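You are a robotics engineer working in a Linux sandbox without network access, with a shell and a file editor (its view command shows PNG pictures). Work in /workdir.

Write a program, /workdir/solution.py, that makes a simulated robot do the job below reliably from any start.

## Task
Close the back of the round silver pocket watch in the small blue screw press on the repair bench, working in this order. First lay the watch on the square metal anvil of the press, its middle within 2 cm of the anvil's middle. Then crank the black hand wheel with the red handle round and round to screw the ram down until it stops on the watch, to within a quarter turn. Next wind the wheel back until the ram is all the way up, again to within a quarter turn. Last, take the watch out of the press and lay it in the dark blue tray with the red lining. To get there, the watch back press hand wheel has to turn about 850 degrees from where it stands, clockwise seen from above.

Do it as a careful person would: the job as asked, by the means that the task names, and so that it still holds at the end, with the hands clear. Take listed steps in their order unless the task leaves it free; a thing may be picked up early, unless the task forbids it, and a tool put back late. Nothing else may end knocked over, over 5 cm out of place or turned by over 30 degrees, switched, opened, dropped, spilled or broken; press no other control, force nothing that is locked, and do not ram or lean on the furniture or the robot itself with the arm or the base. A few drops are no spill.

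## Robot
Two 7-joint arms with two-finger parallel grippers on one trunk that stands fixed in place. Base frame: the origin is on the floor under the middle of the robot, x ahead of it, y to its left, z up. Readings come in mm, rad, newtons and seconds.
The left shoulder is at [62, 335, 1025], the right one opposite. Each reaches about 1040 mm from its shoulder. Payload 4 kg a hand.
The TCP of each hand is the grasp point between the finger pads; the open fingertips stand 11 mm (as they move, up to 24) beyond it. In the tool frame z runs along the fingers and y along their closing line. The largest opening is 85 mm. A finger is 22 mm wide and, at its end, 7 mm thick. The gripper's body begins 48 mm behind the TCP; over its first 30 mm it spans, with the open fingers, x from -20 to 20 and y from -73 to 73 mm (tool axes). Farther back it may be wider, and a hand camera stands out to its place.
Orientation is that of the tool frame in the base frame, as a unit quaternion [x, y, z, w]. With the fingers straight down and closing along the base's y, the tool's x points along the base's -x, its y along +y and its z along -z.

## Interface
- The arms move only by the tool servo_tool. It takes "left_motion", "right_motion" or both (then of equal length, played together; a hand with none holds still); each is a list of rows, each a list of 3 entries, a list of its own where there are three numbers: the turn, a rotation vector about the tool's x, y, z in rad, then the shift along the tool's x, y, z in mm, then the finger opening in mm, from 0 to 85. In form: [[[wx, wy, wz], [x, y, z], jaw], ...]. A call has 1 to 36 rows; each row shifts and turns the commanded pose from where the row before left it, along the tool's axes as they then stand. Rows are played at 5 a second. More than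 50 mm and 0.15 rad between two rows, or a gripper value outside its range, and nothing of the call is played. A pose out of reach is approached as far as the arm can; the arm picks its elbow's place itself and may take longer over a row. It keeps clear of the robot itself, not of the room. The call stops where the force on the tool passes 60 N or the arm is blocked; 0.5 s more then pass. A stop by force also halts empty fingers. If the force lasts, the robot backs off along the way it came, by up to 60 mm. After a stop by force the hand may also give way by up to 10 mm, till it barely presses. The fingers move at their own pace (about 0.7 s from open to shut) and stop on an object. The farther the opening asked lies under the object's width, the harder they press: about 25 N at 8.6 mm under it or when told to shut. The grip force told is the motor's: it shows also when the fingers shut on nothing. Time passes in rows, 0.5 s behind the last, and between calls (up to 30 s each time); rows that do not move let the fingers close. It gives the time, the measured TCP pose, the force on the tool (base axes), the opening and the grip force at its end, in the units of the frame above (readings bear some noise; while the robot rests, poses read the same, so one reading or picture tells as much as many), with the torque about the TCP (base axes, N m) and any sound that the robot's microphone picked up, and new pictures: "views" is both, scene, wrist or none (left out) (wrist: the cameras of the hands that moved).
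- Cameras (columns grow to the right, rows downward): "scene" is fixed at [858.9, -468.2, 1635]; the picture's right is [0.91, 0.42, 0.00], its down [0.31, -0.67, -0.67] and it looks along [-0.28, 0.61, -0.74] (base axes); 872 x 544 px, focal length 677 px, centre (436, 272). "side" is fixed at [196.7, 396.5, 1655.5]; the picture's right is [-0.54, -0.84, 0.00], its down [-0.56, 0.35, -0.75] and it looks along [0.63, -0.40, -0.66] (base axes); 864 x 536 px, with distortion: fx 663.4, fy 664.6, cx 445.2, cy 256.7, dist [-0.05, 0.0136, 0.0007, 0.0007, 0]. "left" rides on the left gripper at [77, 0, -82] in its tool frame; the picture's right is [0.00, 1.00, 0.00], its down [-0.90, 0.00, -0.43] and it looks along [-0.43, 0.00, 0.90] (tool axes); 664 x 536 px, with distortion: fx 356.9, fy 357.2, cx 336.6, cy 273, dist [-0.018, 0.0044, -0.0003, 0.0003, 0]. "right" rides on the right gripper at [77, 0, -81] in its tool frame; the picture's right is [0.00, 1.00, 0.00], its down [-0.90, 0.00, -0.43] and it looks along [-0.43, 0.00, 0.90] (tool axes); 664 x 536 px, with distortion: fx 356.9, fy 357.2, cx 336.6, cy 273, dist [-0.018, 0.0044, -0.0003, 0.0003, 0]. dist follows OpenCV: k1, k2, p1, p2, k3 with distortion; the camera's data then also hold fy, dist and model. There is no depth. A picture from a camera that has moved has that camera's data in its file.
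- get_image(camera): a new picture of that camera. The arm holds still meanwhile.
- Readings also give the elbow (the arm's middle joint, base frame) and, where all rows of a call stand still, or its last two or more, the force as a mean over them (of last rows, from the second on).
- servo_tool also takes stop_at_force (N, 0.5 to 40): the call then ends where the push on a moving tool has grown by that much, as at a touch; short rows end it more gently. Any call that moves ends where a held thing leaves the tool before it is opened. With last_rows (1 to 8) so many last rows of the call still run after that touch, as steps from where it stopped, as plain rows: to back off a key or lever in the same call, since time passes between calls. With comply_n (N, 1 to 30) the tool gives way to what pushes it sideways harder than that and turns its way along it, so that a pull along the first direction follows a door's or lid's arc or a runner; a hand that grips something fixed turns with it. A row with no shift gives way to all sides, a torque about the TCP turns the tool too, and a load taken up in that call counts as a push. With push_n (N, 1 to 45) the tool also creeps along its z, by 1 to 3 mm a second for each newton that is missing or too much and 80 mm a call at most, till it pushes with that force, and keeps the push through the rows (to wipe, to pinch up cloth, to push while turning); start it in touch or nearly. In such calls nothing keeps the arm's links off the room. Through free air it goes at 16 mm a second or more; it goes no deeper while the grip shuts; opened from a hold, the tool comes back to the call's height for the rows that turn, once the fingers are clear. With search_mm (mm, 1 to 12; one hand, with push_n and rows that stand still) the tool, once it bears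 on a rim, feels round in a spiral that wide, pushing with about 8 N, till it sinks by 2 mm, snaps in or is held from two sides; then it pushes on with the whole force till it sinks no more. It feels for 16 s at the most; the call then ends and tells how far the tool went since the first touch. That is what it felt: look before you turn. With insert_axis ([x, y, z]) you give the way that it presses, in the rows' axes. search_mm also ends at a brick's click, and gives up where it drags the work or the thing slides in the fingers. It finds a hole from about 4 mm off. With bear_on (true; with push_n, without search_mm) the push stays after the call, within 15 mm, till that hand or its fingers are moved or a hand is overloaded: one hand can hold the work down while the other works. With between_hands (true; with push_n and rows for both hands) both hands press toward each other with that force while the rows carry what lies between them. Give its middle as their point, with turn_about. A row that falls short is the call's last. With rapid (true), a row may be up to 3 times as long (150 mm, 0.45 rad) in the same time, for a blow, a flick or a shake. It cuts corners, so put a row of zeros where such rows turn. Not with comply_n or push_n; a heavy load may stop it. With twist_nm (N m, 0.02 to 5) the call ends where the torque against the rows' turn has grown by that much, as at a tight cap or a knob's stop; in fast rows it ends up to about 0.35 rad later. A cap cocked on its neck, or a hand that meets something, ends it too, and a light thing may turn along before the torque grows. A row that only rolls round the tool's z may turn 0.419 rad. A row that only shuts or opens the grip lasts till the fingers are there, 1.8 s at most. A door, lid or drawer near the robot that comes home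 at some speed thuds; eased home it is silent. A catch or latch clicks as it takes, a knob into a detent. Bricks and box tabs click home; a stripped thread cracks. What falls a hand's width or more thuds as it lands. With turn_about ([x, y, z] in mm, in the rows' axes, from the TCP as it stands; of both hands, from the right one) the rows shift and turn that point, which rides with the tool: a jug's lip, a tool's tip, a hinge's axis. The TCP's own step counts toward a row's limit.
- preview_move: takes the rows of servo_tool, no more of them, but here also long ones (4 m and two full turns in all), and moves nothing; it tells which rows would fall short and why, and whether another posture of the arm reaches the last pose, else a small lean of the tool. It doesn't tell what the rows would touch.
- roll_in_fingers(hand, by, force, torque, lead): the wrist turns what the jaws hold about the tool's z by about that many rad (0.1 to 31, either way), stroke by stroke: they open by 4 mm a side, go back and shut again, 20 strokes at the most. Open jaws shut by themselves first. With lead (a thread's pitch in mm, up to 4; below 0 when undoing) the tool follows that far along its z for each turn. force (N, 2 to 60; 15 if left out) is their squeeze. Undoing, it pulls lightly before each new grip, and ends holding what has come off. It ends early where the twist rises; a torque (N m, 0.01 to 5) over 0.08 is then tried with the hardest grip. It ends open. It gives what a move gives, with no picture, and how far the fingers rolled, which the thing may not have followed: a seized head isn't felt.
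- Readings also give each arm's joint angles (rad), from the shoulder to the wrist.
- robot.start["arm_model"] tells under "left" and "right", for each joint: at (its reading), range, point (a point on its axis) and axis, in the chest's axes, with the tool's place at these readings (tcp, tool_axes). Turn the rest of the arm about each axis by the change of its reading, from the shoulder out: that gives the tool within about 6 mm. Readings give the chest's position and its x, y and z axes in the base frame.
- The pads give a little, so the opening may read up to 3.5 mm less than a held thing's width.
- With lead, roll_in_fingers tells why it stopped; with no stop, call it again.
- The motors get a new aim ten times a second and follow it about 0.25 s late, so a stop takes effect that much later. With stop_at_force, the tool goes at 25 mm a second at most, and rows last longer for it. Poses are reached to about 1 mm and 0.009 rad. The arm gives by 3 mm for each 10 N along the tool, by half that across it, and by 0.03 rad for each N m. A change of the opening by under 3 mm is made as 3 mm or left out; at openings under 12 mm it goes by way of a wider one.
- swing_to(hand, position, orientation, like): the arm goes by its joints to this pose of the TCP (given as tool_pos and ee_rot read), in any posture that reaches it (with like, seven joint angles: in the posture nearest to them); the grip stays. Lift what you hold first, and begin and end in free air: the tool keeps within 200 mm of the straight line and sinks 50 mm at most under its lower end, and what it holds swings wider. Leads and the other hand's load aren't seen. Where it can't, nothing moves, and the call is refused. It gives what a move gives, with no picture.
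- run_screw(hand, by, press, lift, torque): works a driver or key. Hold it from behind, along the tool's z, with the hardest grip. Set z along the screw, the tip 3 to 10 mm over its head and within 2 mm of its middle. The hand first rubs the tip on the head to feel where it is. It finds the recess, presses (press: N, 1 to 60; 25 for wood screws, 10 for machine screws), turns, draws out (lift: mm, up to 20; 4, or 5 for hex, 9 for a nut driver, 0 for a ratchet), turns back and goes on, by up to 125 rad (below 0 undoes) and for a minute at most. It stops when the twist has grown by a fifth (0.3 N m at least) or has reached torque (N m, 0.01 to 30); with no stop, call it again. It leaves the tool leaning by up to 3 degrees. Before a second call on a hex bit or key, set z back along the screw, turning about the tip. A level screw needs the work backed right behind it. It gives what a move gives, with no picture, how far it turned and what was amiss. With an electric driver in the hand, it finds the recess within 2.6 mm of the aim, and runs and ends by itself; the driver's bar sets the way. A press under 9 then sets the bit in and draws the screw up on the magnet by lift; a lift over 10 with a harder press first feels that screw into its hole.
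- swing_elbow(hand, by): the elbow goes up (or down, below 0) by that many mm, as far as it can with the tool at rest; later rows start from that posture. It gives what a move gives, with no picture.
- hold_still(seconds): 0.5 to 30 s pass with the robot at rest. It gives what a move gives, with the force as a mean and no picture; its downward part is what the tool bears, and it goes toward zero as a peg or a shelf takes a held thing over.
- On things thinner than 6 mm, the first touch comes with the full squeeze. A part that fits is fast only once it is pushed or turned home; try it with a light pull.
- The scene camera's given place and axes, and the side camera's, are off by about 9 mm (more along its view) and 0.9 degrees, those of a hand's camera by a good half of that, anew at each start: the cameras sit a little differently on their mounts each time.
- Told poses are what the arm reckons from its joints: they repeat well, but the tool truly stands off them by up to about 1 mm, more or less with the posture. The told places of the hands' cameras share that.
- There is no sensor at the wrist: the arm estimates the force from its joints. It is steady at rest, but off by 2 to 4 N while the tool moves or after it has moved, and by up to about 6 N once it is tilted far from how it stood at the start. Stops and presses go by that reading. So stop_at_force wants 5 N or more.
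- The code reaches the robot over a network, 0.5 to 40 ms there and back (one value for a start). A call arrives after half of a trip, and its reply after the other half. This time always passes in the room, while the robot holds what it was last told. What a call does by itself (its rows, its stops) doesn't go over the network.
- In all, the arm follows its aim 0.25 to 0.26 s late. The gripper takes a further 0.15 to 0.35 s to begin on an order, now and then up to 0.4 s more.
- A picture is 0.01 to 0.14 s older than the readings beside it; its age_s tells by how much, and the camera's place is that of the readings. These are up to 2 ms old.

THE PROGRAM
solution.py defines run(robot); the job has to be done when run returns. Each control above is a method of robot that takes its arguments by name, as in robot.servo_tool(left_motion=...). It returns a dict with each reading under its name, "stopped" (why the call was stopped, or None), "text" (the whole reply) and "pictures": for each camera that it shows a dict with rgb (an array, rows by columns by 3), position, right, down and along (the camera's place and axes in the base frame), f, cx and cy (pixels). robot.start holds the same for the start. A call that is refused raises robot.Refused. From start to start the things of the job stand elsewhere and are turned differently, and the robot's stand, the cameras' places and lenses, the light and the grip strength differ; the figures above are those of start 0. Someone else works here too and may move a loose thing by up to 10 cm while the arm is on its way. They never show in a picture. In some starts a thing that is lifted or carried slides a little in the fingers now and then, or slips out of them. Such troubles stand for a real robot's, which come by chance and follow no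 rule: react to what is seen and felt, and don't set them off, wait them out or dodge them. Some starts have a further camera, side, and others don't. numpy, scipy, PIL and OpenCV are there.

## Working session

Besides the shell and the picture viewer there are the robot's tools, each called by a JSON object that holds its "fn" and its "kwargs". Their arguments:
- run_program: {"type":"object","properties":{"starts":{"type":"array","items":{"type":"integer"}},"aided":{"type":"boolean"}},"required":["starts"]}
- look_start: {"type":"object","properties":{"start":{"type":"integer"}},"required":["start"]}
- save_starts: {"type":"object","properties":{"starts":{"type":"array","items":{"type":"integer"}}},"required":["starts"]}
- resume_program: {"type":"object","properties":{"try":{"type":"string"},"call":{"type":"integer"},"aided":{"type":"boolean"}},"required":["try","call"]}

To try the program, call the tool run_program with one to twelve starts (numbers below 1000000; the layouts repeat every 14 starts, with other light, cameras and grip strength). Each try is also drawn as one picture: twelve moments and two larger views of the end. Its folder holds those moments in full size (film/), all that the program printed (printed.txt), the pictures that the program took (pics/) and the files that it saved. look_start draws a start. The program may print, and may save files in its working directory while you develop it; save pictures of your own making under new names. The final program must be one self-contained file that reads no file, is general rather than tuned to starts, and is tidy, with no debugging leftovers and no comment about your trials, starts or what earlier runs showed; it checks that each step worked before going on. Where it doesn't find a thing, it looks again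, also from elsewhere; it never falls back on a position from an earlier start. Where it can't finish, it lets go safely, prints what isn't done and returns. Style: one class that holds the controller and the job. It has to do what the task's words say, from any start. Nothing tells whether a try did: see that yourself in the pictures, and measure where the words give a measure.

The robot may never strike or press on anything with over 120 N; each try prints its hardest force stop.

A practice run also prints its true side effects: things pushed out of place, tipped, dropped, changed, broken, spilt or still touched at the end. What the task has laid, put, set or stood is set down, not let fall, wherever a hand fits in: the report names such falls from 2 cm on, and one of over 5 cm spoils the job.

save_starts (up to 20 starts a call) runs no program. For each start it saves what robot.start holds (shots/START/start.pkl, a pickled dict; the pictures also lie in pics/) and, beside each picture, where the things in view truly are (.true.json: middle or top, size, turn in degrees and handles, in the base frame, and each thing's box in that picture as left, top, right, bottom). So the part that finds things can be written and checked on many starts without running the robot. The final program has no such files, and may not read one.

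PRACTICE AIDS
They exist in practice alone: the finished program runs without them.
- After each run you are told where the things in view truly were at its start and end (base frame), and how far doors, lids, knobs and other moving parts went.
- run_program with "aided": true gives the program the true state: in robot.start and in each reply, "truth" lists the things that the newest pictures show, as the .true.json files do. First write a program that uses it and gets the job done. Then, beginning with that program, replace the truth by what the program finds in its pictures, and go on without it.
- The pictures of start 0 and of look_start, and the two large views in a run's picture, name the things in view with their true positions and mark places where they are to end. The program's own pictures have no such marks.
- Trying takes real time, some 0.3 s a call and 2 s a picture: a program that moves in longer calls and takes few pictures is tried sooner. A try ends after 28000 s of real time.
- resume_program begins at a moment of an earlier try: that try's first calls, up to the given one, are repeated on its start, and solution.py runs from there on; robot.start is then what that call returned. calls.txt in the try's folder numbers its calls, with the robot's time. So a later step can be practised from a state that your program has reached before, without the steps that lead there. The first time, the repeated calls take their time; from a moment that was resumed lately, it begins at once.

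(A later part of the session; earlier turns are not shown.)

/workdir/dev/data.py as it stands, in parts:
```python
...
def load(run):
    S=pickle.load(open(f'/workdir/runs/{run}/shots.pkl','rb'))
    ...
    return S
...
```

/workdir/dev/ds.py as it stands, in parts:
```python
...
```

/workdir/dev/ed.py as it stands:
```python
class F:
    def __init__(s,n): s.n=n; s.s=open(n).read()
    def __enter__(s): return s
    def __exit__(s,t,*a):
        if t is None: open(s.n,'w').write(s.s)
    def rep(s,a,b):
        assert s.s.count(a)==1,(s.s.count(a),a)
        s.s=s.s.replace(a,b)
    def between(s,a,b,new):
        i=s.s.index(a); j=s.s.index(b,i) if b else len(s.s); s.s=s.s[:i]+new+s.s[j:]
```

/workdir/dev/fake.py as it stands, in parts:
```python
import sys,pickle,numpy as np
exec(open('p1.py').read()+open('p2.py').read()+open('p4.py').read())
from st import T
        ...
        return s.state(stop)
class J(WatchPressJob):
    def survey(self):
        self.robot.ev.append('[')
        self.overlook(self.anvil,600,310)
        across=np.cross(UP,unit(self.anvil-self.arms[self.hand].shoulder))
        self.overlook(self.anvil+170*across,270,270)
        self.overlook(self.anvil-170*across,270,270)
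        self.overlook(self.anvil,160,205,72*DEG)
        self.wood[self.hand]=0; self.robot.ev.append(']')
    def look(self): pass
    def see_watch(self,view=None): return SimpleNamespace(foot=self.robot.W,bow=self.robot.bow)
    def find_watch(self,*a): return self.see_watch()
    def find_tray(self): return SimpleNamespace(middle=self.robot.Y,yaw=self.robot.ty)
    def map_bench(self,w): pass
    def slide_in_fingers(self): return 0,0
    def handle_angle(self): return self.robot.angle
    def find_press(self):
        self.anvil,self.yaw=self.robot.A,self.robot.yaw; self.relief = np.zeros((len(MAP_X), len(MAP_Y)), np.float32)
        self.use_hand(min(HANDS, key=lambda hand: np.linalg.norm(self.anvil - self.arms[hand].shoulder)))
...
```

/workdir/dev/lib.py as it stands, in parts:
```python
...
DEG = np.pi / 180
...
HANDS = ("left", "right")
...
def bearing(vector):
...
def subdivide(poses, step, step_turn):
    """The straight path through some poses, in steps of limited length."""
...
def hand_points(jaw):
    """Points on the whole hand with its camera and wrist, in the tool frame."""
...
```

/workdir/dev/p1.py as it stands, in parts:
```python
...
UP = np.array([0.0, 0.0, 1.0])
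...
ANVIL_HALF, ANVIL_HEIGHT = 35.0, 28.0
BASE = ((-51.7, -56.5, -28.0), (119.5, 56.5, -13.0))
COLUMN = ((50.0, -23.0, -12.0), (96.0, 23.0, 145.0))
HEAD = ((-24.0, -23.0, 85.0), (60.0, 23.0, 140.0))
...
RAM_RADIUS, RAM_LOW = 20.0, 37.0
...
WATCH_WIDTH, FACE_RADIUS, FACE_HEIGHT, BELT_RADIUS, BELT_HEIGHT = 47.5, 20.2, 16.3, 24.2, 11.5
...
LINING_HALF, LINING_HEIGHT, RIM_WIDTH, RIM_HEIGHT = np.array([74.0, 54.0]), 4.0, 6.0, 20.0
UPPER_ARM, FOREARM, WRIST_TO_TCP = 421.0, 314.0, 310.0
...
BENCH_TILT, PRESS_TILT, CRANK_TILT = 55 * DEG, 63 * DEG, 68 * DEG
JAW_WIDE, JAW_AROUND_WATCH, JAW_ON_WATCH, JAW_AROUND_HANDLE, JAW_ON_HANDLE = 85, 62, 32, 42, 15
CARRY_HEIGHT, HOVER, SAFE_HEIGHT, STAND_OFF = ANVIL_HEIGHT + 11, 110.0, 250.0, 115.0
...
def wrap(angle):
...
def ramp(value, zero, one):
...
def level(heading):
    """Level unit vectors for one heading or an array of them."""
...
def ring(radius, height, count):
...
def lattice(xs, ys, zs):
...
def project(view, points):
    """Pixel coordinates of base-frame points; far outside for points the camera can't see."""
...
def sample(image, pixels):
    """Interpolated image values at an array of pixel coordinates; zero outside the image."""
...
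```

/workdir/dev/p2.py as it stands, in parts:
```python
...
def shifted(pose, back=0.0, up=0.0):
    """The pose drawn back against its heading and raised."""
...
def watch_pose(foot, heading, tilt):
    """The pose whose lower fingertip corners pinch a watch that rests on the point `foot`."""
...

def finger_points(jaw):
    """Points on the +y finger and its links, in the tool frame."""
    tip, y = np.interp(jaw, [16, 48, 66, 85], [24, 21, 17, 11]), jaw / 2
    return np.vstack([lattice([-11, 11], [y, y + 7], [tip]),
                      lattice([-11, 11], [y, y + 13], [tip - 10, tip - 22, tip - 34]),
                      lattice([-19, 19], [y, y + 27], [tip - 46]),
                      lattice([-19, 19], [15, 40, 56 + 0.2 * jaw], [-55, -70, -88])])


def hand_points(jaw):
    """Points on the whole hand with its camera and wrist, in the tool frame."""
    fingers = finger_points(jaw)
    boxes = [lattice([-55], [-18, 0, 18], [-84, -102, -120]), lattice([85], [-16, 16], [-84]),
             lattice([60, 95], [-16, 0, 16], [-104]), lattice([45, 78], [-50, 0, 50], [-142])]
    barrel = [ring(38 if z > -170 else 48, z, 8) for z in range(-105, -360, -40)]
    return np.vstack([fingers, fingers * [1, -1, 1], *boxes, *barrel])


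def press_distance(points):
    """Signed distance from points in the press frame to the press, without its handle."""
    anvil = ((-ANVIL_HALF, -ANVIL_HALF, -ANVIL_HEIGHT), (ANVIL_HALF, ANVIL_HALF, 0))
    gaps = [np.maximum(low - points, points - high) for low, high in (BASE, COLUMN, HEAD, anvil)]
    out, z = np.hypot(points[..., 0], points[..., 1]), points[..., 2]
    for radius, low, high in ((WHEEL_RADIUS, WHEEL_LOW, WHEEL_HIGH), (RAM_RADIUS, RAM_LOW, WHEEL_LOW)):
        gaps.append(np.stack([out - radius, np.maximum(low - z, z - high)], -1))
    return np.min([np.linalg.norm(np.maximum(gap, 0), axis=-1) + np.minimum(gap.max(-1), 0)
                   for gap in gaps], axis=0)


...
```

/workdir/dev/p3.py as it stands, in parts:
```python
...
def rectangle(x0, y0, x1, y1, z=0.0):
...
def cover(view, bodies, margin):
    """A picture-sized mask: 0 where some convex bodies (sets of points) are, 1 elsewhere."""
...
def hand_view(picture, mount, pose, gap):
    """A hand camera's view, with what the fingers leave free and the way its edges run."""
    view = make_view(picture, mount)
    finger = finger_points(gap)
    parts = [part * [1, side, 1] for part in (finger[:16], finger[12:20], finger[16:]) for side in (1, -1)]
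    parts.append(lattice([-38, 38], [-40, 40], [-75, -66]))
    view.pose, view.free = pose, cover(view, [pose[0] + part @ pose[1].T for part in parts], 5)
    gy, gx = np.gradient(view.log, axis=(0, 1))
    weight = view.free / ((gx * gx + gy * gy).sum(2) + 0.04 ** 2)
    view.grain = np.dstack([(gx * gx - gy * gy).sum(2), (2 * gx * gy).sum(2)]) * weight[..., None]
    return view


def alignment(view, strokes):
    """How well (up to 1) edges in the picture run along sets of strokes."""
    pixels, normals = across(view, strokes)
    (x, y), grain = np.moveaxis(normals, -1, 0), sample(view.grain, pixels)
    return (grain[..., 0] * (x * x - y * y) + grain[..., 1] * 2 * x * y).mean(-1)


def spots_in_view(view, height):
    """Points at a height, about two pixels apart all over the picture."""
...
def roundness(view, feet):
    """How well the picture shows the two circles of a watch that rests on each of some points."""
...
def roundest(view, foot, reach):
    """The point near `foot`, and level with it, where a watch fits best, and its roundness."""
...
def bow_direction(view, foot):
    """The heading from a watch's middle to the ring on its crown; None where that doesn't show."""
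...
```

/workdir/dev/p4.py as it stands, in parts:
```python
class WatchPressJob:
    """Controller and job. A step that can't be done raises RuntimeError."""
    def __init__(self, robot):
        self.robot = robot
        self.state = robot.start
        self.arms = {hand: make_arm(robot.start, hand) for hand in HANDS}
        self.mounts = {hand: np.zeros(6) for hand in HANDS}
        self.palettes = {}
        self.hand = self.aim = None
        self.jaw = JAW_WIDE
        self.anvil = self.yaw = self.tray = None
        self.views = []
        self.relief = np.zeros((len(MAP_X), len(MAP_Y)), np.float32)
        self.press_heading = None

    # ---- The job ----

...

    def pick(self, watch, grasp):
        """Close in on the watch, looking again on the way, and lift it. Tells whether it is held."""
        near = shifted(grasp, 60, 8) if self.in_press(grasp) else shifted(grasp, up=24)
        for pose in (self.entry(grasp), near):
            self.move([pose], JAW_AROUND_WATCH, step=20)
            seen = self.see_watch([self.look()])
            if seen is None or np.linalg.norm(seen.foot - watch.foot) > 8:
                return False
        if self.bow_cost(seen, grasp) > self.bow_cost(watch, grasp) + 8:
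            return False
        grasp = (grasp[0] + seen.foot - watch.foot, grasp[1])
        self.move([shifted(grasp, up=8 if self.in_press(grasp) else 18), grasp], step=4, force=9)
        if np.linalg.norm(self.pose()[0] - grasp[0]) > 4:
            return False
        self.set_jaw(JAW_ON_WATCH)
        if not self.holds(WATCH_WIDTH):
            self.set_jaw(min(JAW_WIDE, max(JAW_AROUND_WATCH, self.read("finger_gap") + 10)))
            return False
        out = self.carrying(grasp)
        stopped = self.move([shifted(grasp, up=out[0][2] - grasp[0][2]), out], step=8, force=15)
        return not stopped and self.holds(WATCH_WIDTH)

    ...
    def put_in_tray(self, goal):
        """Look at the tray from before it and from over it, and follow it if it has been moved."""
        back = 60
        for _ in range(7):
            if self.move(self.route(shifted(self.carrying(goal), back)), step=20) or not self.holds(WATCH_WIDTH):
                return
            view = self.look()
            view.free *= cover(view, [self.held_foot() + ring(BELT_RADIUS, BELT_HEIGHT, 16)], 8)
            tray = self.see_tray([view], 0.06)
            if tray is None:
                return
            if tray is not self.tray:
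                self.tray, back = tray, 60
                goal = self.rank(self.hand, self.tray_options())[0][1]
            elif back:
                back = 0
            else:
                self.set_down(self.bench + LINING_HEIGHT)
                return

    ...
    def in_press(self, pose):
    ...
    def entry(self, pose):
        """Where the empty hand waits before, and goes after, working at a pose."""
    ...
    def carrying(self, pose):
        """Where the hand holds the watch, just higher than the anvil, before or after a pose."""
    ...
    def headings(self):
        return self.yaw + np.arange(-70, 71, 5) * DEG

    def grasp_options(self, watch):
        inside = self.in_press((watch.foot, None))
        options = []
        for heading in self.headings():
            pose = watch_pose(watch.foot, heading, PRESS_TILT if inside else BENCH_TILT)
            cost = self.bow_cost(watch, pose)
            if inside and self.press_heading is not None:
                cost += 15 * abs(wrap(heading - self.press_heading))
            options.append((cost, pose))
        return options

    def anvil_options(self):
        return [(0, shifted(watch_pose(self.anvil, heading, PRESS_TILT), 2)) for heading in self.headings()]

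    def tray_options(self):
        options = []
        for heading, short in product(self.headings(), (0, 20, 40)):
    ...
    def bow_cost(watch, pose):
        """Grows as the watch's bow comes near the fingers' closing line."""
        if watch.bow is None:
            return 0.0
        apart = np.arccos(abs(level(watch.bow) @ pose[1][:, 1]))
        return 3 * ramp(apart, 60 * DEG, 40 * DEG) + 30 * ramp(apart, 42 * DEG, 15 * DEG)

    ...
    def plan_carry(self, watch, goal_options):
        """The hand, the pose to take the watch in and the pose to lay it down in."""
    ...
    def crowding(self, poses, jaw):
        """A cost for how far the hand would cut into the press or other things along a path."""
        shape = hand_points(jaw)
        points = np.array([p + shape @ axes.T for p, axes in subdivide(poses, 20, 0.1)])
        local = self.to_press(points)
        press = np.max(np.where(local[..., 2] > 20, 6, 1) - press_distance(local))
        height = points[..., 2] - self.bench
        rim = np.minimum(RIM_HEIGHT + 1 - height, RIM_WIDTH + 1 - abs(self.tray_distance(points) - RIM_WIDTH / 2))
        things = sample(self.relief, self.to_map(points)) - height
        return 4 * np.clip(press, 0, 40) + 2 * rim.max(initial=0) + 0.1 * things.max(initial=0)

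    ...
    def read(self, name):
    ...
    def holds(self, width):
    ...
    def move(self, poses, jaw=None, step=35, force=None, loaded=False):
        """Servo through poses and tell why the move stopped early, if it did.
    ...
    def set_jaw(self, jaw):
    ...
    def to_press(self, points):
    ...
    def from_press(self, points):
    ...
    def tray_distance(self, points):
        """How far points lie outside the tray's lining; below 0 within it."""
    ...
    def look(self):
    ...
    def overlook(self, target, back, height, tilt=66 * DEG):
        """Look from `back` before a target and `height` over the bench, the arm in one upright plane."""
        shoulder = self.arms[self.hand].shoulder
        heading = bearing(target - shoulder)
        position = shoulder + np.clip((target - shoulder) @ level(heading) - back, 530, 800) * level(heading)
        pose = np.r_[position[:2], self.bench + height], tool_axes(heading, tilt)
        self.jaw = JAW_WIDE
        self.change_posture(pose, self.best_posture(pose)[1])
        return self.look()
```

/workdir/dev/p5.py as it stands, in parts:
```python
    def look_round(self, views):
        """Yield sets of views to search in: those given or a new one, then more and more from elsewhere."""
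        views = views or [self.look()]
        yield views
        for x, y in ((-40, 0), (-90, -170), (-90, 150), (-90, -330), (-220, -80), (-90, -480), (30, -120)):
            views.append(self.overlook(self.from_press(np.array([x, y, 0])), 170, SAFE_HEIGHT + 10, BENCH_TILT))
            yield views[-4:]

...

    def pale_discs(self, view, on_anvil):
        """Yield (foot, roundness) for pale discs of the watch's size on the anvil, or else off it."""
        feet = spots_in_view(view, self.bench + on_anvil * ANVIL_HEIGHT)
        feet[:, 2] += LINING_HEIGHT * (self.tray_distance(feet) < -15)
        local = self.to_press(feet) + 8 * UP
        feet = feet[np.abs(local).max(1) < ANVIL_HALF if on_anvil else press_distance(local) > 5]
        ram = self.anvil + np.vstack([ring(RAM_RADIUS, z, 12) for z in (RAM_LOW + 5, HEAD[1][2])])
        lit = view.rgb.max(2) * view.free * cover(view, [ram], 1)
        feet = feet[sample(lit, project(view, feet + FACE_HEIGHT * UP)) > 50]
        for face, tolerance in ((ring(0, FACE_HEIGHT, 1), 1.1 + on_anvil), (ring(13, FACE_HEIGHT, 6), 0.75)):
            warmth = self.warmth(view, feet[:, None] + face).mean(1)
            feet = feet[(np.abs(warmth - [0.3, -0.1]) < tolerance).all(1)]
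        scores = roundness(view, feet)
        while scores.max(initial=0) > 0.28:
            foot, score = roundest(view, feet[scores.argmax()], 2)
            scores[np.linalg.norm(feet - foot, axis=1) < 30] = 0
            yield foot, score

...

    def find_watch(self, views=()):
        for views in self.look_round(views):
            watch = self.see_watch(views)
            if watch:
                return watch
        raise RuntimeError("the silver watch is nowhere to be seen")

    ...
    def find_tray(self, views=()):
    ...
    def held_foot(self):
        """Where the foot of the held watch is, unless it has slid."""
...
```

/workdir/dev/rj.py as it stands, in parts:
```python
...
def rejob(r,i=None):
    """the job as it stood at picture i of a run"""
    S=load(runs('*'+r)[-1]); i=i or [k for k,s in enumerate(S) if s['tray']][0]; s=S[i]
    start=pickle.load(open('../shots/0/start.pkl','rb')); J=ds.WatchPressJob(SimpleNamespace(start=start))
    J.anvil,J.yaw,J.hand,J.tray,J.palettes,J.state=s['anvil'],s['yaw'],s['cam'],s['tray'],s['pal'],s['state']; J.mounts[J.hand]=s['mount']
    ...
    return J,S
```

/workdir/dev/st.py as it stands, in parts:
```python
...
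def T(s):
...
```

```bash
cd /workdir/dev && python - <<'E'
from ed import F
with F('p1.py') as f:
    f.rep('''COLUMN = ''','''BOLT = ((-49.0, 41.0, -13.0), (-37.0, 53.0, -9.0))
COLUMN = ''')
with F('p2.py') as f:
    f.rep('''lattice([-11, 11], [y, y + 7], [tip]),
                      lattice([-11, 11], [y, y + 13], [tip - 10, tip - 22, tip - 34]),
                      lattice([-19, 19], [y, y + 27], [tip - 46]),
                      lattice([-19, 19], [15, 40, 56 + 0.2 * jaw], [-55, -70, -88])])''','@@')
    f.rep('''    return np.vstack([@@''','''    pad = [lattice([-11, 11], [y, y + min(7 + 0.6 * back, 13)], [tip - back]) for back in (0, 5, 10, 16, 24, 34)]
    knuckle = lattice([-19, 19], [y, y + 27], [tip - 46])
    links = lattice([-19, 19], [15, 40, 56 + 0.2 * jaw], [-55, -70, -88])
    return [np.vstack(part) * [1, side, 1] for part in (pad, [pad[-1], knuckle], [knuckle, links]) for side in (1, -1)]''')
    f.rep('''def finger_points(jaw):
    """Points on the +y finger and its links, in the tool frame."""''','''def finger_parts(jaw):
    """The fingers and their links as convex bodies (sets of points) in the tool frame."""''')
    f.rep('''    fingers = finger_points(jaw)
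''','')
    f.rep('[fingers, fingers * [1, -1, 1], *boxes','[*finger_parts(jaw), *boxes')
    f.rep('''    gaps = [np.maximum(low - points, points - high) for low, high in (BASE, COLUMN, HEAD, anvil)]''','''    points = np.where([False, True, False], np.abs(points), points)
    gaps = [np.maximum(low - points, points - high) for low, high in (BASE, BOLT, COLUMN, HEAD, anvil)]''')
with F('p3.py') as f:
    f.between('    finger = finger_points(gap)','    view.pose, view.free','''    parts = [*finger_parts(gap), lattice([-38, 38], [-40, 40], [-75, -66])]
''')
with F('p4.py') as f:
    f.rep('''        self.press_heading = None
''','''        self.press_heading = None
        self.missed = []
''')
    f.between('    def pick(self','        out = self.carrying(grasp)','''    def pick(self, watch, grasp):
        """Close in on the watch, looking again on the way, and lift it. Tells whether it is held."""
        near = shifted(grasp, 60, 8) if self.in_press(grasp) else shifted(grasp, up=24)
        for pose in (self.entry(grasp), near):
            self.move([pose], JAW_AROUND_WATCH, step=20)
            seen = self.see_watch([self.look()], watch.foot)
            if (seen is None or np.linalg.norm(seen.foot - watch.foot) > 5
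                    or self.bow_cost(seen, grasp) > self.bow_cost(watch, grasp) + 8):
                self.move([self.entry(grasp)], step=20)
                return False
        grasp = (grasp[0] + seen.foot - watch.foot, grasp[1])
        self.move([shifted(grasp, up=8 if self.in_press(grasp) else 18), grasp], step=4, force=9)
        if np.linalg.norm(self.pose()[0] - grasp[0]) < 4:
            self.set_jaw(JAW_ON_WATCH)
        if not self.holds(WATCH_WIDTH):
            self.missed.append(grasp)
            self.set_jaw(JAW_AROUND_WATCH)
            return False
''')
    f.between('    def grasp_options','    def anvil_options','''    def grasp_options(self, watch):
        """Where room is short the hand may stand a little aside. What has missed is not tried again."""
        inside = self.in_press((watch.foot, None))
        options = []
        for heading, aside in product(self.headings(), (0, -3.5, 3.5)):
            foot = watch.foot + aside * level(heading + np.pi / 2)
            pose = watch_pose(foot, heading, PRESS_TILT if inside else BENCH_TILT)
            cost = self.bow_cost(watch, pose) + 0.4 * abs(aside)
            for position, axes in self.missed:
                cost += 12 * ramp(np.linalg.norm(position - pose[0]) / 60 + np.linalg.norm(axes - pose[1]), 0.7, 0)
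            if inside and self.press_heading is not None:
                cost += 15 * abs(wrap(heading - self.press_heading))
            options.append((cost, pose))
        return options

''')
    f.rep('''        return 4 * np.clip(press, 0, 40) + 2 * rim.max(initial=0) + 0.1 * things.max(initial=0)''',
          '''        return np.interp([press, rim.max()], [-4, 0, 40], [0, 2, 160]).sum() + 0.1 * things.max(initial=0)''')
    f.rep('''        position = shoulder + np.clip((target - shoulder) @ level(heading) - back, 530, 800) * level(heading)
''','''        nearest = 245 + WRIST_TO_TCP * np.sin(tilt)
        position = shoulder + np.clip((target - shoulder) @ level(heading) - back, nearest, 800) * level(heading)
''')
with F('p5.py') as f:
    f.rep('''            views.append(self.overlook(self.from_press(np.array([x, y, 0])), 170, SAFE_HEIGHT + 10, BENCH_TILT))
''','''            target = self.from_press(np.array([x, y, 0]))
            far = ramp(np.linalg.norm(target - self.arms[self.hand].shoulder), 250, 750)
            views.append(self.overlook(target, 200 * far, SAFE_HEIGHT + 10, BENCH_TILT * max(far, 0.2)))
''')
    f.between('    def pale_discs','    def find_watch','''    def pale_discs(self, view):
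        """Yield (foot, roundness) for pale discs of the watch's size on the bench or in the tray."""
        feet = spots_in_view(view, self.bench)
        feet[:, 2] += LINING_HEIGHT * (self.tray_distance(feet) < -15)
        feet = feet[press_distance(self.to_press(feet) + 8 * UP) > 5]
        feet = feet[sample(view.rgb.max(2) * view.free, project(view, feet + FACE_HEIGHT * UP)) > 50]
        for face, tolerance in ((ring(0, FACE_HEIGHT, 1), 1.1), (ring(13, FACE_HEIGHT, 6), 0.75)):
            warmth = self.warmth(view, feet[:, None] + face).mean(1)
            feet = feet[(np.abs(warmth - [0.3, -0.1]) < tolerance).all(1)]
        scores = roundness(view, feet)
        while scores.max(initial=0) > 0.28:
            foot, score = roundest(view, feet[scores.argmax()], 2)
            scores[np.linalg.norm(feet - foot, axis=1) < 30] = 0
            yield foot, score

    def sightings(self, view, expected):
        """Yield (merit, foot) for what may be the silver watch in a view.

        On the anvil its back mirrors the press, so only its outline counts there, as it does where
        the watch is expected. A disc with numerals is another watch's dial.
        """
        ram = self.anvil + np.vstack([ring(RAM_RADIUS, z, 12) for z in (RAM_LOW, HEAD[1][2])])
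        view = masked(view, cover(view, [ram], 2))
        inner = ANVIL_HALF - 4
        top = 1 - cover(view, [self.from_press(rectangle(-inner, -inner, inner, inner))], 0)
        foot, score = roundest(masked(view, top), self.anvil, inner)
        if score > 0.2 + np.linalg.norm(view.eye - foot) / 3000:
            yield score, foot
        discs = list(self.pale_discs(view))
        if expected is not None and not self.in_press((expected, None)):
            discs.append(roundest(view, expected, 4))
        for foot, score in discs:
            light = sample(view.log, project(view, foot + ring(14.5, FACE_HEIGHT, 72)))[:, 1]
            numerals = np.median(np.abs(light - (np.roll(light, 3) + np.roll(light, -3)) / 2)) / 0.03
            if score > 0.55 and numerals < 1:
                yield score - 0.4 * numerals, foot

    def see_watch(self, views, expected=None):
        """The watch's foot point and bow from the view that shows it best, or None.

        From afar it must show in two views.
        """
        found = [(*sighting, view) for view in views for sighting in self.sightings(view, expected)]
        for _, foot, view in sorted(found, key=lambda sighting: -sighting[0]):
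            if np.linalg.norm(view.eye - foot) < 320 or any(
                    np.linalg.norm(foot - again) < 7 and np.linalg.norm(view.eye - other.eye) > 50
                    for _, again, other in found):
                bow = None if self.in_press((foot, None)) else bow_direction(view, foot)
                return SimpleNamespace(foot=foot, bow=bow)
        return None

''')
with F('p3.py') as f:
    f.rep('''def alignment(''','''def masked(view, mask):
    """A copy of a hand camera's view that is blind where the mask is 0."""
    return SimpleNamespace(**{**vars(view), "free": view.free * mask, "grain": view.grain * mask[..., None]})


def alignment(''')
with F('p4.py') as f:
    f.rep('''            view.free *= cover(view, [self.held_foot() + ring(BELT_RADIUS, BELT_HEIGHT, 16)], 8)
            tray = self.see_tray([view], 0.06)''','''            beside_watch = cover(view, [self.held_foot() + ring(BELT_RADIUS, BELT_HEIGHT, 16)], 8)
            tray = self.see_tray([masked(view, beside_watch)], 0.06)''')
with F('fake.py') as f:
    f.rep("exec(open('p1.py').read()+open('p2.py').read()+open('p4.py').read())","exec(''.join(open(f'p{i}.py').read() for i in range(1,6)))")
    f.rep("self.wood[self.hand]=0","self.palettes[self.hand]=0")
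    f.rep("def see_watch(self,view=None):","def see_watch(self,*a):")
    f.rep("    def find_tray(self): return SimpleNamespace(middle=self.robot.Y,yaw=self.robot.ty)","""    def find_tray(self,*a):
        if os.environ.get('ROUND') and not self.tray: list(self.look_round([0]))
        self.tray=SimpleNamespace(middle=self.robot.Y,yaw=self.robot.ty)
    def see_tray(self,*a): return self.tray""")
    f.rep("return 0,0","return 0")
E
python fake.py 0 28; ROUND=1 python fake.py 7 14; grep -E "STOP|plan_carry|slide|see_tray|thud" ../runs/011_start111/log.txt | grep -v pic | ./sh_
```

```text
 -> see_tray None
 -> see_tray None
 -> see_tray None
 -> see_tray None
 -> see_tray (middle=([ 609.1, -369.5, 847.5]), yaw=-0.56)
 -> plan_carry ('right', [30, 30])
 -> slide_in_fingers -2.486941827804514
132.2 screw_down/crank r [900, -120, 1068] F [1, 0, 4] g 17.5 20.2 STOP r10 touch
137.8 screw_down/crank r [894, -121, 1069] F [3, -1, 1] g 17.5 19.7 STOP r3 touch
143.2 screw_down/crank r [896, -119, 1069] F [6, 1, 1] g 17.5 19.7 STOP r4 touch
189.9 wind_up/crank r [905, -105, 1069] F [6, 0, 2] g 17.3 19.4 STOP r17 touch
195.9 wind_up/crank r [903, -105, 1069] F [6, 2, 1] g 17.5 19.0 STOP r3 touch
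202.1 wind_up/crank r [905, -105, 1069] F [9, 2, 2] g 17.3 19.9 STOP r3 touch
 -> plan_carry ('right', [30, 10])
 -> see_tray (middle=([ 609.1, -369.5, 847.5]), yaw=-0.56)
 -> see_tray (middle=([ 609.1, -369.5, 847.5]), yaw=-0.56)
235.1 put_in_tray/set_down r [604, -365, 874] F [5, 0, 3] g 47.5 33.1 STOP r18 touch
 -> see_tray (middle=([ 609.1, -369.5, 847.5]), yaw=-0.56)Traceback (most recent call last):
  File "/workdir/dev/fake.py", line 78, in <module>
    with contextlib.redirect_stdout(o): J(r).run()
                                        ~~~~~~~~^^
  File "<string>", line 484, in run
  File "<string>", line 517, in unload_press
  File "<string>", line 539, in carry
  File "<string>", line 586, in put_in_tray
  File "<string>", line 380, in cover
AttributeError: 'NoneType' object has no attribute 'rgb'
Traceback (most recent call last):
  File "/workdir/dev/fake.py", line 78, in <module>
    with contextlib.redirect_stdout(o): J(r).run()
                                        ~~~~~~~~^^
  File "<string>", line 484, in run
  File "<string>", line 517, in unload_press
  File "<string>", line 539, in carry
  File "<string>", line 586, in put_in_tray
  File "<string>", line 380, in cover
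AttributeError: 'NoneType' object has no attribute 'rgb'
```

```bash
cd /workdir/dev && python - <<'E'
from ed import F
with F('fake.py') as f:
    f.rep("class J(","cover=masked=lambda *a: None\nclass J(")
E
nproc; python fake.py 0 28; ROUND=1 python fake.py 7 14
```

```text
2
0 [SSs]|l-10||l-20| room 0.28 elb 445 dev 71 sink 8 clr 63 
1 [SSs]|l-5||l-30| room 0.31 elb 332 dev 106 sink 1 clr 91 
2 .|r20||r-5| room 0.08 elb 422 dev 44 sink 2 clr 86 
3 [SSs]S|r30||r30| room 0.18 elb 346 dev 105 sink 1 clr 105 
4 [SSs]S|l0||l0| room 0.21 elb 395 dev 70 sink 0 clr 52 
5 .|l-10||l-40| room 0.32 elb 345 dev 104 sink 26 clr 84 
6 [SSs]|l-10||l-35| room 0.24 elb 299 dev 45 sink 0 clr 94 
7 [SSs]|l5||l-5| room 0.08 elb 447 dev 28 sink 0 clr 105 
8 .S|r30|S|r30| room 0.27 elb 324 dev 40 sink 14 clr 95 
9 .S|r25|S|r25| room 0.25 elb 372 dev 46 sink 24 clr 93 
10 .S|l-5||l-5| room 0.33 elb 328 dev 121 sink 23 clr 65 
11 [SSs]S|r25|SS|r25| room 0.15 elb 300 dev 107 sink 1 clr 54 
12 .|r30||r-25| room 0.10 elb 464 dev 74 sink 25 clr 85 
13 .S|r30||r10| room 0.11 elb 343 dev 61 sink 18 clr 107 
14 [SSs]|l-10||l-20| room 0.26 elb 317 dev 112 sink 0 clr 53 
15 [SSs]|l5||l-10| room 0.17 elb 442 dev 54 sink 0 clr 97 
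16 [SSs]|r20||r30| room 0.13 elb 423 dev 31 sink 2 clr 98 
17 [SSs]S|r30|Ss|r30| room 0.12 elb 349 dev 106 sink 5 clr 72 
18 .S|l0||l0| room 0.27 elb 392 dev 70 sink 25 clr 52 
19 .|l-10||l-40| room 0.32 elb 346 dev 103 sink 25 clr 85 
20 [SSs]|l-10||l-35| room 0.32 elb 235 dev 135 sink 2 clr 26 
21 [SSs]|l5||l-5| room 0.12 elb 445 dev 30 sink 2 clr 101 
22 .S|r30||r30| room 0.09 elb 329 dev 39 sink 5 clr 107 
23 .S|r25|S|r25| room 0.06 elb 375 dev 45 sink 3 clr 93 
24 [SSs]S|l-5||l-5| room 0.31 elb 324 dev 122 sink 2 clr 65 
25 [SSs]|l-15||l-20| room 0.23 elb 321 dev 114 sink 0 clr 39 
26 [SSs]S|l10||l0| room 0.19 elb 327 dev 112 sink 0 clr 101 
27 [SSs]S|l-10|s|l-35| room 0.20 elb 277 dev 181 sink 0 clr 79 
7 [SSs]SSs|l5||l-5| room 0.08 elb 447 dev 32 sink 3 clr 105 
8 .SSs|r30||r30|s room 0.27 elb 287 dev 40 sink 17 clr 82 
9 .SSs|r25||r25| room 0.25 elb 306 dev 70 sink 26 clr 92 
10 .SSs|l-5||l-5| room 0.33 elb 275 dev 150 sink 23 clr 60 
11 [SSs]SSs|r25||r25| room 0.15 elb 266 dev 46 sink 6 clr 90 
12 .SSSs|r30||r-25| room 0.09 elb 451 dev 82 sink 29 clr 73 
13 .SSs|r30||r10|s room 0.11 elb 269 dev 61 sink 18 clr 82 
```

```bash
cd /workdir/dev; cat > t13.py <<'E'
from rj import *
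from st import T
rng=np.random.default_rng(int(sys.argv[1])); start=pickle.load(open('../shots/0/start.pkl','rb')); bad=0; N=int(sys.argv[2]); sw=0
for n in range(N):
    A,y,W,wy,Y,ty=T(rng.integers(28)); J=ds.WatchPressJob(SimpleNamespace(start=start)); J.anvil,J.yaw=A,y*DEG; J.tray=SimpleNamespace(middle=Y,yaw=ty*DEG); J.map_bench=lambda w:0
    J.hand=min(HANDS,key=lambda h:np.linalg.norm(A-J.arms[h].shoulder))
    while 1:
        l=np.array([rng.uniform(-190,0),rng.uniform(-250,110),-28]); f=J.from_press(l); b=rng.uniform(0,6.28); bw=f+36.5*level(b)
        g=min(press_distance(l+5*UP)-24,J.tray_distance(f)-30); gb=min(press_distance(J.to_press(bw)+5*UP)-8,J.tray_distance(bw)-14)
        if g>7 and gb>3: break
    w=SimpleNamespace(foot=f,bow=b); h,gr,go=J.plan_carry(w,J.anvil_options); sw+=h!=J.hand
    P=np.array([q+hand_points(62)@a.T for q,a in subdivide([J.entry(gr),gr],5,.1)]); d=press_distance(J.to_press(P)).min(); rim=np.maximum(P[...,2]-J.bench-20,abs(J.tray_distance(P)-3)-3).min()
    ap=np.arccos(abs(level(b)@gr[1][:,1]))/DEG
    if d<1 or rim<1 or ap<33: bad+=1; print(round(y),l[:2].round(),'bow',round(wrap(b-J.yaw)/DEG),'gap',round(g),h==J.hand,round(wrap(bearing(gr[1][:,2])-J.yaw)/DEG),'press',d.round(1),'rim',rim.round(1),'apart',round(ap))
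print(bad,N,'switch',sw)
E
python t13.py 1 150 > o1.txt & python t13.py 2 150; wait; cat o1.txt
```

```text
-5 [-26. -92.] bow -34 gap 12 True 20 press 0.0 rim 24.3 apart 36
-44 [-20.  94.] bow 105 gap 14 True 40 press -4.8 rim 69.8 apart 25
-52 [-119.  106.] bow -43 gap 59 True 70 press 27.8 rim 83.6 apart 23
-44 [-132.  -72.] bow -33 gap 11 True -10 press 60.4 rim -1.1 apart 67
-52 [-122.   46.] bow -47 gap 46 True 70 press 24.2 rim 64.2 apart 27
5 150 switch 9
-46 [-37.  97.] bow 100 gap 16 True 50 press -4.4 rim 60.2 apart 40
-46 [-29.  88.] bow 54 gap 7 False 25 press -5.5 rim 73.9 apart 61
2 150 switch 9
```

```bash
cd /workdir/dev && sed -i 's/np.arange(-70, 71, 5) \* DEG/np.arange(-85, 86, 5) * DEG/' p4.py && cat p1.py p2.py p3.py p4.py p5.py harness.py > ../solution.py
```

```text
(no output)
```

{"fn": "run_program", "kwargs": {"starts": [105,108,110,112,113,114]}}

```text
start 105: the program ran to its end; ended at 236 s after 131 calls; force stops 0; side effects: none; picture: runs/012_start105/film.png
truly, at the start (base frame, mm): pocket watch middle [769.0, 342.0, 863.0], turned -131.0 degrees; watch press anvil top [831.0, 434.0, 884.0], turned -95.0 degrees; watch back press hand wheel middle [836.0, 434.0, 1047.0], turned to 180.0 degrees (shut 0.0, open 1300.0); finished repairs tray top [667.0, 160.0, 860.0], turned 88.0 degrees; gift plaque middle [552.0, 14.0, 860.0], turned -95.0 degrees; pendant middle [551.0, -103.0, 863.0], turned 145.0 degrees; gift plaque middle [562.0, 123.0, 860.0], turned -95.0 degrees; solder reel middle [632.0, -94.0, 869.0], turned 85.0 degrees; pocket watch middle [591.0, 331.0, 863.0], turned -90.0 degrees; pendant middle [543.0, -192.0, 863.0], turned 85.0 degrees; pocket watch middle [600.0, 431.0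, 863.0], turned -90.0 degrees; finished repairs tray middle [667.0, 160.0, 866.0], turned 88.0 degrees; locket middle [525.0, -281.0, 863.0], turned 65.0 degrees; engraving pen switch middle [829.0, 187.0, 1026.0], slid to -0.0 (shut 0.0, open 2.0)
truly, at the end (base frame, mm): pocket watch middle [665.0, 164.0, 867.0], turned -147.0 degrees; watch press anvil top [831.0, 434.0, 884.0], turned -95.0 degrees; watch back press hand wheel middle [826.0, 435.0, 1047.0], turned to 0.0 degrees (shut 0.0, open 1300.0); finished repairs tray top [667.0, 160.0, 860.0], turned 88.0 degrees; pocket watch middle [591.0, 331.0, 863.0], turned -90.0 degrees; pocket watch middle [600.0, 431.0, 863.0], turned -90.0 degrees; rinsing bowl middle [535.0, -393.0, 882.0], turned 85.0 degrees; locket middle [525.0, -281.0, 863.0], turned 65.0 degrees; watch back press ram middle [831.0, 434.0, 957.0], slid to 0.0 (shut 0.0, open 36.0); engraving pen switch middle [829.0, 187.0, 1026.0], slid to -0.0 (shut 0.0, open 2.0); pendant middle [543.0, -192.0, 863.0], turned 85.0 degrees; engraving pen middle [828.0, 185.0, 944.0], turned -95.0 degrees; tongs middle [456.0, -602.0, 871.0], turned 90.0 degrees; finished repairs tray middle [667.0, 160.0, 866.0], turned 88.0 degrees; gift plaque middle [562.0, 123.0, 860.0], turned -95.0 degrees; pendant middle [551.0, -103.0, 863.0], turned 145.0 degrees
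truly, parts that move: watch back press hand wheel turns from 0 (shut) to 1300 (open) degrees: 180 at the start, 0 to 1057 on the way, 0 at the end; engraving pen switch slides from 0 (shut) to 2 (open) mm: -0 at the start, -0 to -0 on the way, -0 at the end; watch back press ram slides from 0 (shut) to 36 (open) mm: 5 at the start, 0 to 29.3 on the way, 0 at the end; watch box lid turns from 0 (shut) to 105 (open) degrees: -0 at the start, -0 to -0 on the way, -0 at the end; watch box lid turns from 0 (shut) to 105 (open) degrees: -0 at the start, -0 to -0 on the way, -0 at the end; cell tester probe arm turns from -2 (shut) to 95 (open) degrees: 95 at the start, 95 to 95 on the way, 95 at the end; demagnetiser key slides from 0 (shut) to 2 (open) mm: -0 at the start, -0 to -0 on the way, -0 at the end; repair bench second upper drawer slides from 0 (shut) to 340 (open) mm: 0 at the start, 0 to 0 on the way, 0 at the end
Done: lay the watch on the anvil
The ram stopped after 876 degrees clockwise.
Done: screw the ram down onto the watch
The ram reached its top after 1054 degrees back.
Done: wind the ram all the way up
Done: lay the watch in the tray
cpu 16

start 108: the program ran to its end; ended at 229 s after 125 calls; force stops 0; side effects: none; picture: runs/012_start108/film.png
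truly, at the start (base frame, mm): pocket watch middle [763.0, 107.0, 850.0], turned -64.0 degrees; watch press anvil top [848.0, 147.0, 872.0], turned -91.0 degrees; watch back press hand wheel middle [853.0, 147.0, 1034.0], turned to 180.0 degrees (shut 0.0, open 1300.0); finished repairs tray top [732.0, -197.0, 848.0], turned 1.0 degrees; pocket watch middle [617.0, 114.0, 850.0], turned -86.0 degrees; pocket watch middle [619.0, 214.0, 850.0], turned -86.0 degrees
truly, at the end (base frame, mm): pocket watch middle [733.0, -198.0, 854.0], turned -101.0 degrees; watch press anvil top [848.0, 147.0, 872.0], turned -91.0 degrees; watch back press hand wheel middle [843.0, 147.0, 1034.0], turned to 0.0 degrees (shut 0.0, open 1300.0); finished repairs tray top [732.0, -197.0, 848.0], turned 1.0 degrees; pocket watch middle [619.0, 214.0, 850.0], turned -86.0 degrees; torch cell middle [602.0, 381.0, 869.0], turned -91.0 degrees; cell tester probe arm middle [798.0, 428.0, 975.0], turned to 95.0 degrees (shut -2.0, open 95.0); pocket watch middle [617.0, 114.0, 850.0], turned -86.0 degrees; torch cell middle [603.0, 431.0, 869.0], turned -91.0 degrees; watch back press ram middle [848.0, 147.0, 945.0], slid to 0.0 (shut 0.0, open 36.0); pendant middle [608.0, -409.0, 851.0], turned 149.0 degrees; gift plaque middle [602.0, -206.0, 848.0], turned -91.0 degrees; torch cell middle [604.0, 481.0, 869.0], turned -91.0 degrees; pendant middle [607.0, -499.0, 851.0], turned 89.0 degrees
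truly, parts that move: watch back press hand wheel turns from 0 (shut) to 1300 (open) degrees: 180 at the start, 0 to 1055.4 on the way, 0 at the end; watch back press ram slides from 0 (shut) to 36 (open) mm: 5 at the start, 0 to 29.3 on the way, 0 at the end; cell tester probe arm turns from -2 (shut) to 95 (open) degrees: 95 at the start, 95 to 95 on the way, 95 at the end; demagnetiser key slides from 0 (shut) to 2 (open) mm: -0 at the start, -0 to -0 on the way, -0 at the end; engraving pen switch slides from 0 (shut) to 2 (open) mm: -0 at the start, -0 to -0 on the way, -0 at the end; watch box lid turns from 0 (shut) to 105 (open) degrees: -0 at the start, -0 to -0 on the way, -0 at the end; repair bench second upper drawer slides from 0 (shut) to 340 (open) mm: 0 at the start, 0 to 0 on the way, 0 at the end; watch box lid turns from 0 (shut) to 105 (open) degrees: -0 at the start, -0 to -0 on the way, -0 at the end
Done: lay the watch on the anvil
The ram stopped after 873 degrees clockwise.
Done: screw the ram down onto the watch
The ram reached its top after 1055 degrees back.
Done: wind the ram all the way up
Done: lay the watch in the tray
cpu 14

start 110: the program ran to its end; ended at 259 s after 136 calls; force stops 0; side effects: none; picture: runs/012_start110/film.png
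truly, at the start (base frame, mm): pocket watch middle [526.0, -570.0, 850.0], turned -85.0 degrees; watch press anvil top [665.0, -666.0, 872.0], turned -174.0 degrees; watch back press hand wheel middle [666.0, -671.0, 1034.0], turned to 180.0 degrees (shut 0.0, open 1300.0); finished repairs tray top [319.0, -602.0, 848.0], turned -91.0 degrees; gift plaque middle [301.0, -462.0, 848.0], turned -174.0 degrees; engraving pen switch middle [422.0, -711.0, 1014.0], slid to -0.0 (shut 0.0, open 2.0); pocket watch middle [511.0, -451.0, 850.0], turned -169.0 degrees; gift plaque middle [192.0, -474.0, 848.0], turned -174.0 degrees; finished repairs tray middle [319.0, -602.0, 854.0], turned -91.0 degrees; engraving pen middle [421.0, -711.0, 932.0], turned -174.0 degrees; pocket watch middle [611.0, -440.0, 850.0], turned -169.0 degrees; pendant middle [84.0, -495.0, 851.0], turned 66.0 degrees; solder reel middle [102.0, -574.0, 856.0], turned 6.0 degrees
truly, at the end (base frame, mm): pocket watch middle [321.0, -602.0, 854.0], turned 167.0 degrees; watch press anvil top [665.0, -666.0, 872.0], turned -174.0 degrees; watch back press hand wheel middle [665.0, -660.0, 1034.0], turned to 0.0 degrees (shut 0.0, open 1300.0); finished repairs tray top [319.0, -602.0, 848.0], turned -91.0 degrees; engraving pen switch middle [422.0, -711.0, 1014.0], slid to -0.0 (shut 0.0, open 2.0); watch box middle [584.0, -836.0, 1309.0], turned -174.0 degrees; watch box middle [474.0, -854.0, 1309.0], turned -172.0 degrees; watch box lid middle [584.0, -836.0, 1334.0], turned to -0.0 degrees (shut 0.0, open 105.0); watch box lid middle [474.0, -854.0, 1334.0], turned to -0.0 degrees (shut 0.0, open 105.0); engraving pen middle [421.0, -711.0, 932.0], turned -174.0 degrees; watch box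 middle [690.0, -824.0, 1309.0], turned -175.0 degrees; watch box lid middle [690.0, -824.0, 1334.0], turned to -0.0 degrees (shut 0.0, open 105.0); watch back press ram middle [665.0, -666.0, 945.0], slid to 0.0 (shut 0.0, open 36.0); watch box middle [799.0, -819.0, 1309.0], turned -176.0 degrees; pocket watch middle [511.0, -451.0, 850.0], turned -169.0 degrees; watch box lid middle [799.0, -819.0, 1334.0], turned to -0.0 degrees (shut 0.0, open 105.0)
truly, parts that move: watch back press hand wheel turns from 0 (shut) to 1300 (open) degrees: 180 at the start, 0 to 1054.9 on the way, 0 at the end; engraving pen switch slides from 0 (shut) to 2 (open) mm: -0 at the start, -0 to -0 on the way, -0 at the end; watch box lid turns from 0 (shut) to 105 (open) degrees: -0 at the start, -0 to -0 on the way, -0 at the end; watch box lid turns from 0 (shut) to 105 (open) degrees: -0 at the start, -0 to -0 on the way, -0 at the end; watch back press ram slides from 0 (shut) to 36 (open) mm: 5 at the start, 0 to 29.3 on the way, 0 at the end; watch box lid turns from 0 (shut) to 105 (open) degrees: -0 at the start, -0 to -0 on the way, -0 at the end; watch box lid turns from 0 (shut) to 105 (open) degrees: -0 at the start, -0 to -0 on the way, -0 at the end; demagnetiser key slides from 0 (shut) to 2 (open) mm: -0 at the start, -0 to -0 on the way, -0 at the end
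Done: lay the watch on the anvil
The ram stopped after 875 degrees clockwise.
Done: screw the ram down onto the watch
The ram reached its top after 1054 degrees back.
Done: wind the ram all the way up
Done: lay the watch in the tray
cpu 16

start 112: the program ran to its end; ended at 224 s after 127 calls; force stops 0; side effects: none; picture: runs/012_start112/film.png
truly, at the start (base frame, mm): pocket watch middle [794.0, 104.0, 852.0], turned -84.0 degrees; watch press anvil top [921.0, 64.0, 873.0], turned -84.0 degrees; watch back press hand wheel middle [926.0, 65.0, 1036.0], turned to 180.0 degrees (shut 0.0, open 1300.0); finished repairs tray top [833.0, -132.0, 849.0], turned 100.0 degrees
truly, at the end (base frame, mm): pocket watch middle [833.0, -132.0, 856.0], turned -93.0 degrees; watch press anvil top [921.0, 64.0, 873.0], turned -84.0 degrees; watch back press hand wheel middle [915.0, 63.0, 1036.0], turned to 0.1 degrees (shut 0.0, open 1300.0); finished repairs tray top [831.0, -134.0, 849.0], turned 100.0 degrees; torch cell middle [647.0, 266.0, 870.0], turned -84.0 degrees; torch cell middle [642.0, 315.0, 870.0], turned -84.0 degrees; torch cell middle [637.0, 365.0, 870.0], turned -84.0 degrees; pocket watch middle [714.0, 152.0, 852.0], turned -79.0 degrees; cell tester probe arm middle [836.0, 336.0, 976.0], turned to 95.0 degrees (shut -2.0, open 95.0); pocket watch middle [725.0, 53.0, 852.0], turned -79.0 degrees; light bulb middle [626.0, 495.0, 906.0], turned 96.0 degrees
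truly, parts that move: watch back press hand wheel turns from 0 (shut) to 1300 (open) degrees: 180 at the start, 0 to 1055.3 on the way, 0.1 at the end; cell tester probe arm turns from -2 (shut) to 95 (open) degrees: 95 at the start, 95 to 95 on the way, 95 at the end; watch back press ram slides from 0 (shut) to 36 (open) mm: 5 at the start, 0 to 29.3 on the way, 0 at the end; demagnetiser key slides from 0 (shut) to 2 (open) mm: -0 at the start, -0 to -0 on the way, -0 at the end; bulb tester key slides from 0 (shut) to 2 (open) mm: -0 at the start, -0 to -0 on the way, -0 at the end; engraving pen switch slides from 0 (shut) to 2 (open) mm: -0 at the start, -0 to -0 on the way, -0 at the end; repair bench first drawer slides from 0 (shut) to 340 (open) mm: 0 at the start, 0 to 0 on the way, 0 at the end; watch box lid turns from 0 (shut) to 105 (open) degrees: -0 at the start, -0 to -0 on the way, -0 at the end
Done: lay the watch on the anvil
The ram stopped after 874 degrees clockwise.
Done: screw the ram down onto the watch
The ram reached its top after 1056 degrees back.
Done: wind the ram all the way up
Done: lay the watch in the tray
cpu 14

start 113: the program ran to its end; ended at 238 s after 128 calls; force stops 0; side effects: none; picture: runs/012_start113/film.png
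truly, at the start (base frame, mm): pocket watch middle [793.0, 85.0, 859.0], turned -91.0 degrees; watch press anvil top [882.0, 167.0, 880.0], turned -92.0 degrees; watch back press hand wheel middle [887.0, 167.0, 1043.0], turned to 180.0 degrees (shut 0.0, open 1300.0); finished repairs tray top [799.0, -232.0, 856.0], turned -92.0 degrees; gift plaque middle [630.0, -180.0, 856.0], turned -92.0 degrees; pocket watch middle [650.0, 130.0, 859.0], turned -87.0 degrees
truly, at the end (base frame, mm): pocket watch middle [800.0, -238.0, 863.0], turned -129.0 degrees; watch press anvil top [882.0, 167.0, 880.0], turned -92.0 degrees; watch back press hand wheel middle [876.0, 167.0, 1043.0], turned to 0.1 degrees (shut 0.0, open 1300.0); finished repairs tray top [797.0, -235.0, 856.0], turned -93.0 degrees; pocket watch middle [650.0, 130.0, 859.0], turned -87.0 degrees; torch cell middle [640.0, 405.0, 877.0], turned -92.0 degrees; pocket watch middle [647.0, 30.0, 859.0], turned -87.0 degrees; gift plaque middle [626.0, -289.0, 856.0], turned -92.0 degrees; torch cell middle [641.0, 455.0, 877.0], turned -92.0 degrees; pendant middle [633.0, -385.0, 859.0], turned 148.0 degrees; watch back press ram middle [882.0, 167.0, 953.0], slid to 0.0 (shut 0.0, open 36.0); cell tester probe arm middle [836.0, 449.0, 984.0], turned to 95.0 degrees (shut -2.0, open 95.0); pendant middle [630.0, -475.0, 859.0], turned 88.0 degrees
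truly, parts that move: watch back press hand wheel turns from 0 (shut) to 1300 (open) degrees: 180 at the start, 0 to 1055.1 on the way, 0.1 at the end; watch back press ram slides from 0 (shut) to 36 (open) mm: 5 at the start, 0 to 29.3 on the way, 0 at the end; cell tester probe arm turns from -2 (shut) to 95 (open) degrees: 95 at the start, 95 to 95 on the way, 95 at the end; demagnetiser key slides from 0 (shut) to 2 (open) mm: -0 at the start, -0 to -0 on the way, -0 at the end; engraving pen switch slides from 0 (shut) to 2 (open) mm: -0 at the start, -0 to -0 on the way, -0 at the end; watch box lid turns from 0 (shut) to 105 (open) degrees: -0 at the start, -0 to -0 on the way, -0 at the end; repair bench second upper drawer slides from 0 (shut) to 340 (open) mm: 0 at the start, 0 to 0 on the way, 0 at the end; cell charger go key slides from 0 (shut) to 2 (open) mm: -0 at the start, -0 to -0 on the way, -0 at the end
Done: lay the watch on the anvil
The ram stopped after 875 degrees clockwise.
Done: screw the ram down onto the watch
The ram reached its top after 1055 degrees back.
Done: wind the ram all the way up
Done: lay the watch in the tray
cpu 14

start 114: the program ran to its end; ended at 230 s after 125 calls; force stops 0; side effects: none; picture: runs/012_start114/film.png
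truly, at the start (base frame, mm): pocket watch middle [721.0, -233.0, 863.0], turned -163.0 degrees; watch press anvil top [809.0, -324.0, 885.0], turned -131.0 degrees; watch back press hand wheel middle [814.0, -327.0, 1047.0], turned to 180.0 degrees (shut 0.0, open 1300.0); finished repairs tray top [652.0, -372.0, 861.0], turned 130.0 degrees; gift plaque middle [451.0, -367.0, 861.0], turned -131.0 degrees; gift plaque middle [524.0, -285.0, 861.0], turned -131.0 degrees; solder reel middle [452.0, -502.0, 869.0], turned 49.0 degrees; pocket watch middle [670.0, -134.0, 863.0], turned -126.0 degrees; engraving pen switch middle [662.0, -521.0, 1027.0], slid to -0.0 (shut 0.0, open 2.0); pendant middle [267.0, -591.0, 864.0], turned 109.0 degrees; pocket watch middle [736.0, -59.0, 863.0], turned -126.0 degrees; torch cell middle [774.0, 14.0, 882.0], turned -131.0 degrees; engraving pen middle [660.0, -523.0, 945.0], turned -131.0 degrees
truly, at the end (base frame, mm): pocket watch middle [651.0, -372.0, 867.0], turned -169.0 degrees; watch press anvil top [809.0, -324.0, 885.0], turned -131.0 degrees; watch back press hand wheel middle [805.0, -320.0, 1047.0], turned to 0.0 degrees (shut 0.0, open 1300.0); finished repairs tray top [652.0, -372.0, 861.0], turned 130.0 degrees; engraving pen switch middle [662.0, -521.0, 1027.0], slid to -0.0 (shut 0.0, open 2.0); engraving pen middle [660.0, -523.0, 945.0], turned -131.0 degrees; watch box middle [796.0, -591.0, 1322.0], turned -129.0 degrees; watch box middle [865.0, -504.0, 1322.0], turned -131.0 degrees; watch box lid middle [796.0, -591.0, 1347.0], turned to -0.0 degrees (shut 0.0, open 105.0); watch box lid middle [865.0, -503.0, 1347.0], turned to -0.0 degrees (shut 0.0, open 105.0); watch back press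 ram middle [809.0, -324.0, 958.0], slid to 0.0 (shut 0.0, open 36.0); gift plaque middle [524.0, -285.0, 861.0], turned -131.0 degrees; finished repairs tray middle [652.0, -372.0, 867.0], turned 130.0 degrees; gift plaque middle [451.0, -367.0, 861.0], turned -131.0 degrees; watch box middle [935.0, -423.0, 1322.0], turned -133.0 degrees; watch box lid middle [935.0, -422.0, 1347.0], turned to -0.0 degrees (shut 0.0, open 105.0)
truly, parts that move: watch back press hand wheel turns from 0 (shut) to 1300 (open) degrees: 180 at the start, -0 to 1054.1 on the way, 0 at the end; engraving pen switch slides from 0 (shut) to 2 (open) mm: -0 at the start, -0 to -0 on the way, -0 at the end; watch back press ram slides from 0 (shut) to 36 (open) mm: 5 at the start, 0 to 29.3 on the way, 0 at the end; watch box lid turns from 0 (shut) to 105 (open) degrees: -0 at the start, -0 to -0 on the way, -0 at the end; watch box lid turns from 0 (shut) to 105 (open) degrees: -0 at the start, -0 to -0 on the way, -0 at the end; watch box lid turns from 0 (shut) to 105 (open) degrees: -0 at the start, -0 to -0 on the way, -0 at the end; demagnetiser key slides from 0 (shut) to 2 (open) mm: -0 at the start, -0 to -0 on the way, -0 at the end; cell tester probe arm turns from -2 (shut) to 95 (open) degrees: 95 at the start, 95 to 95 on the way, 95 at the end
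Done: lay the watch on the anvil
The ram stopped after 878 degrees clockwise.
Done: screw the ram down onto the watch
The ram reached its top after 1053 degrees back.
Done: wind the ram all the way up
Done: lay the watch in the tray
cpu 14
```

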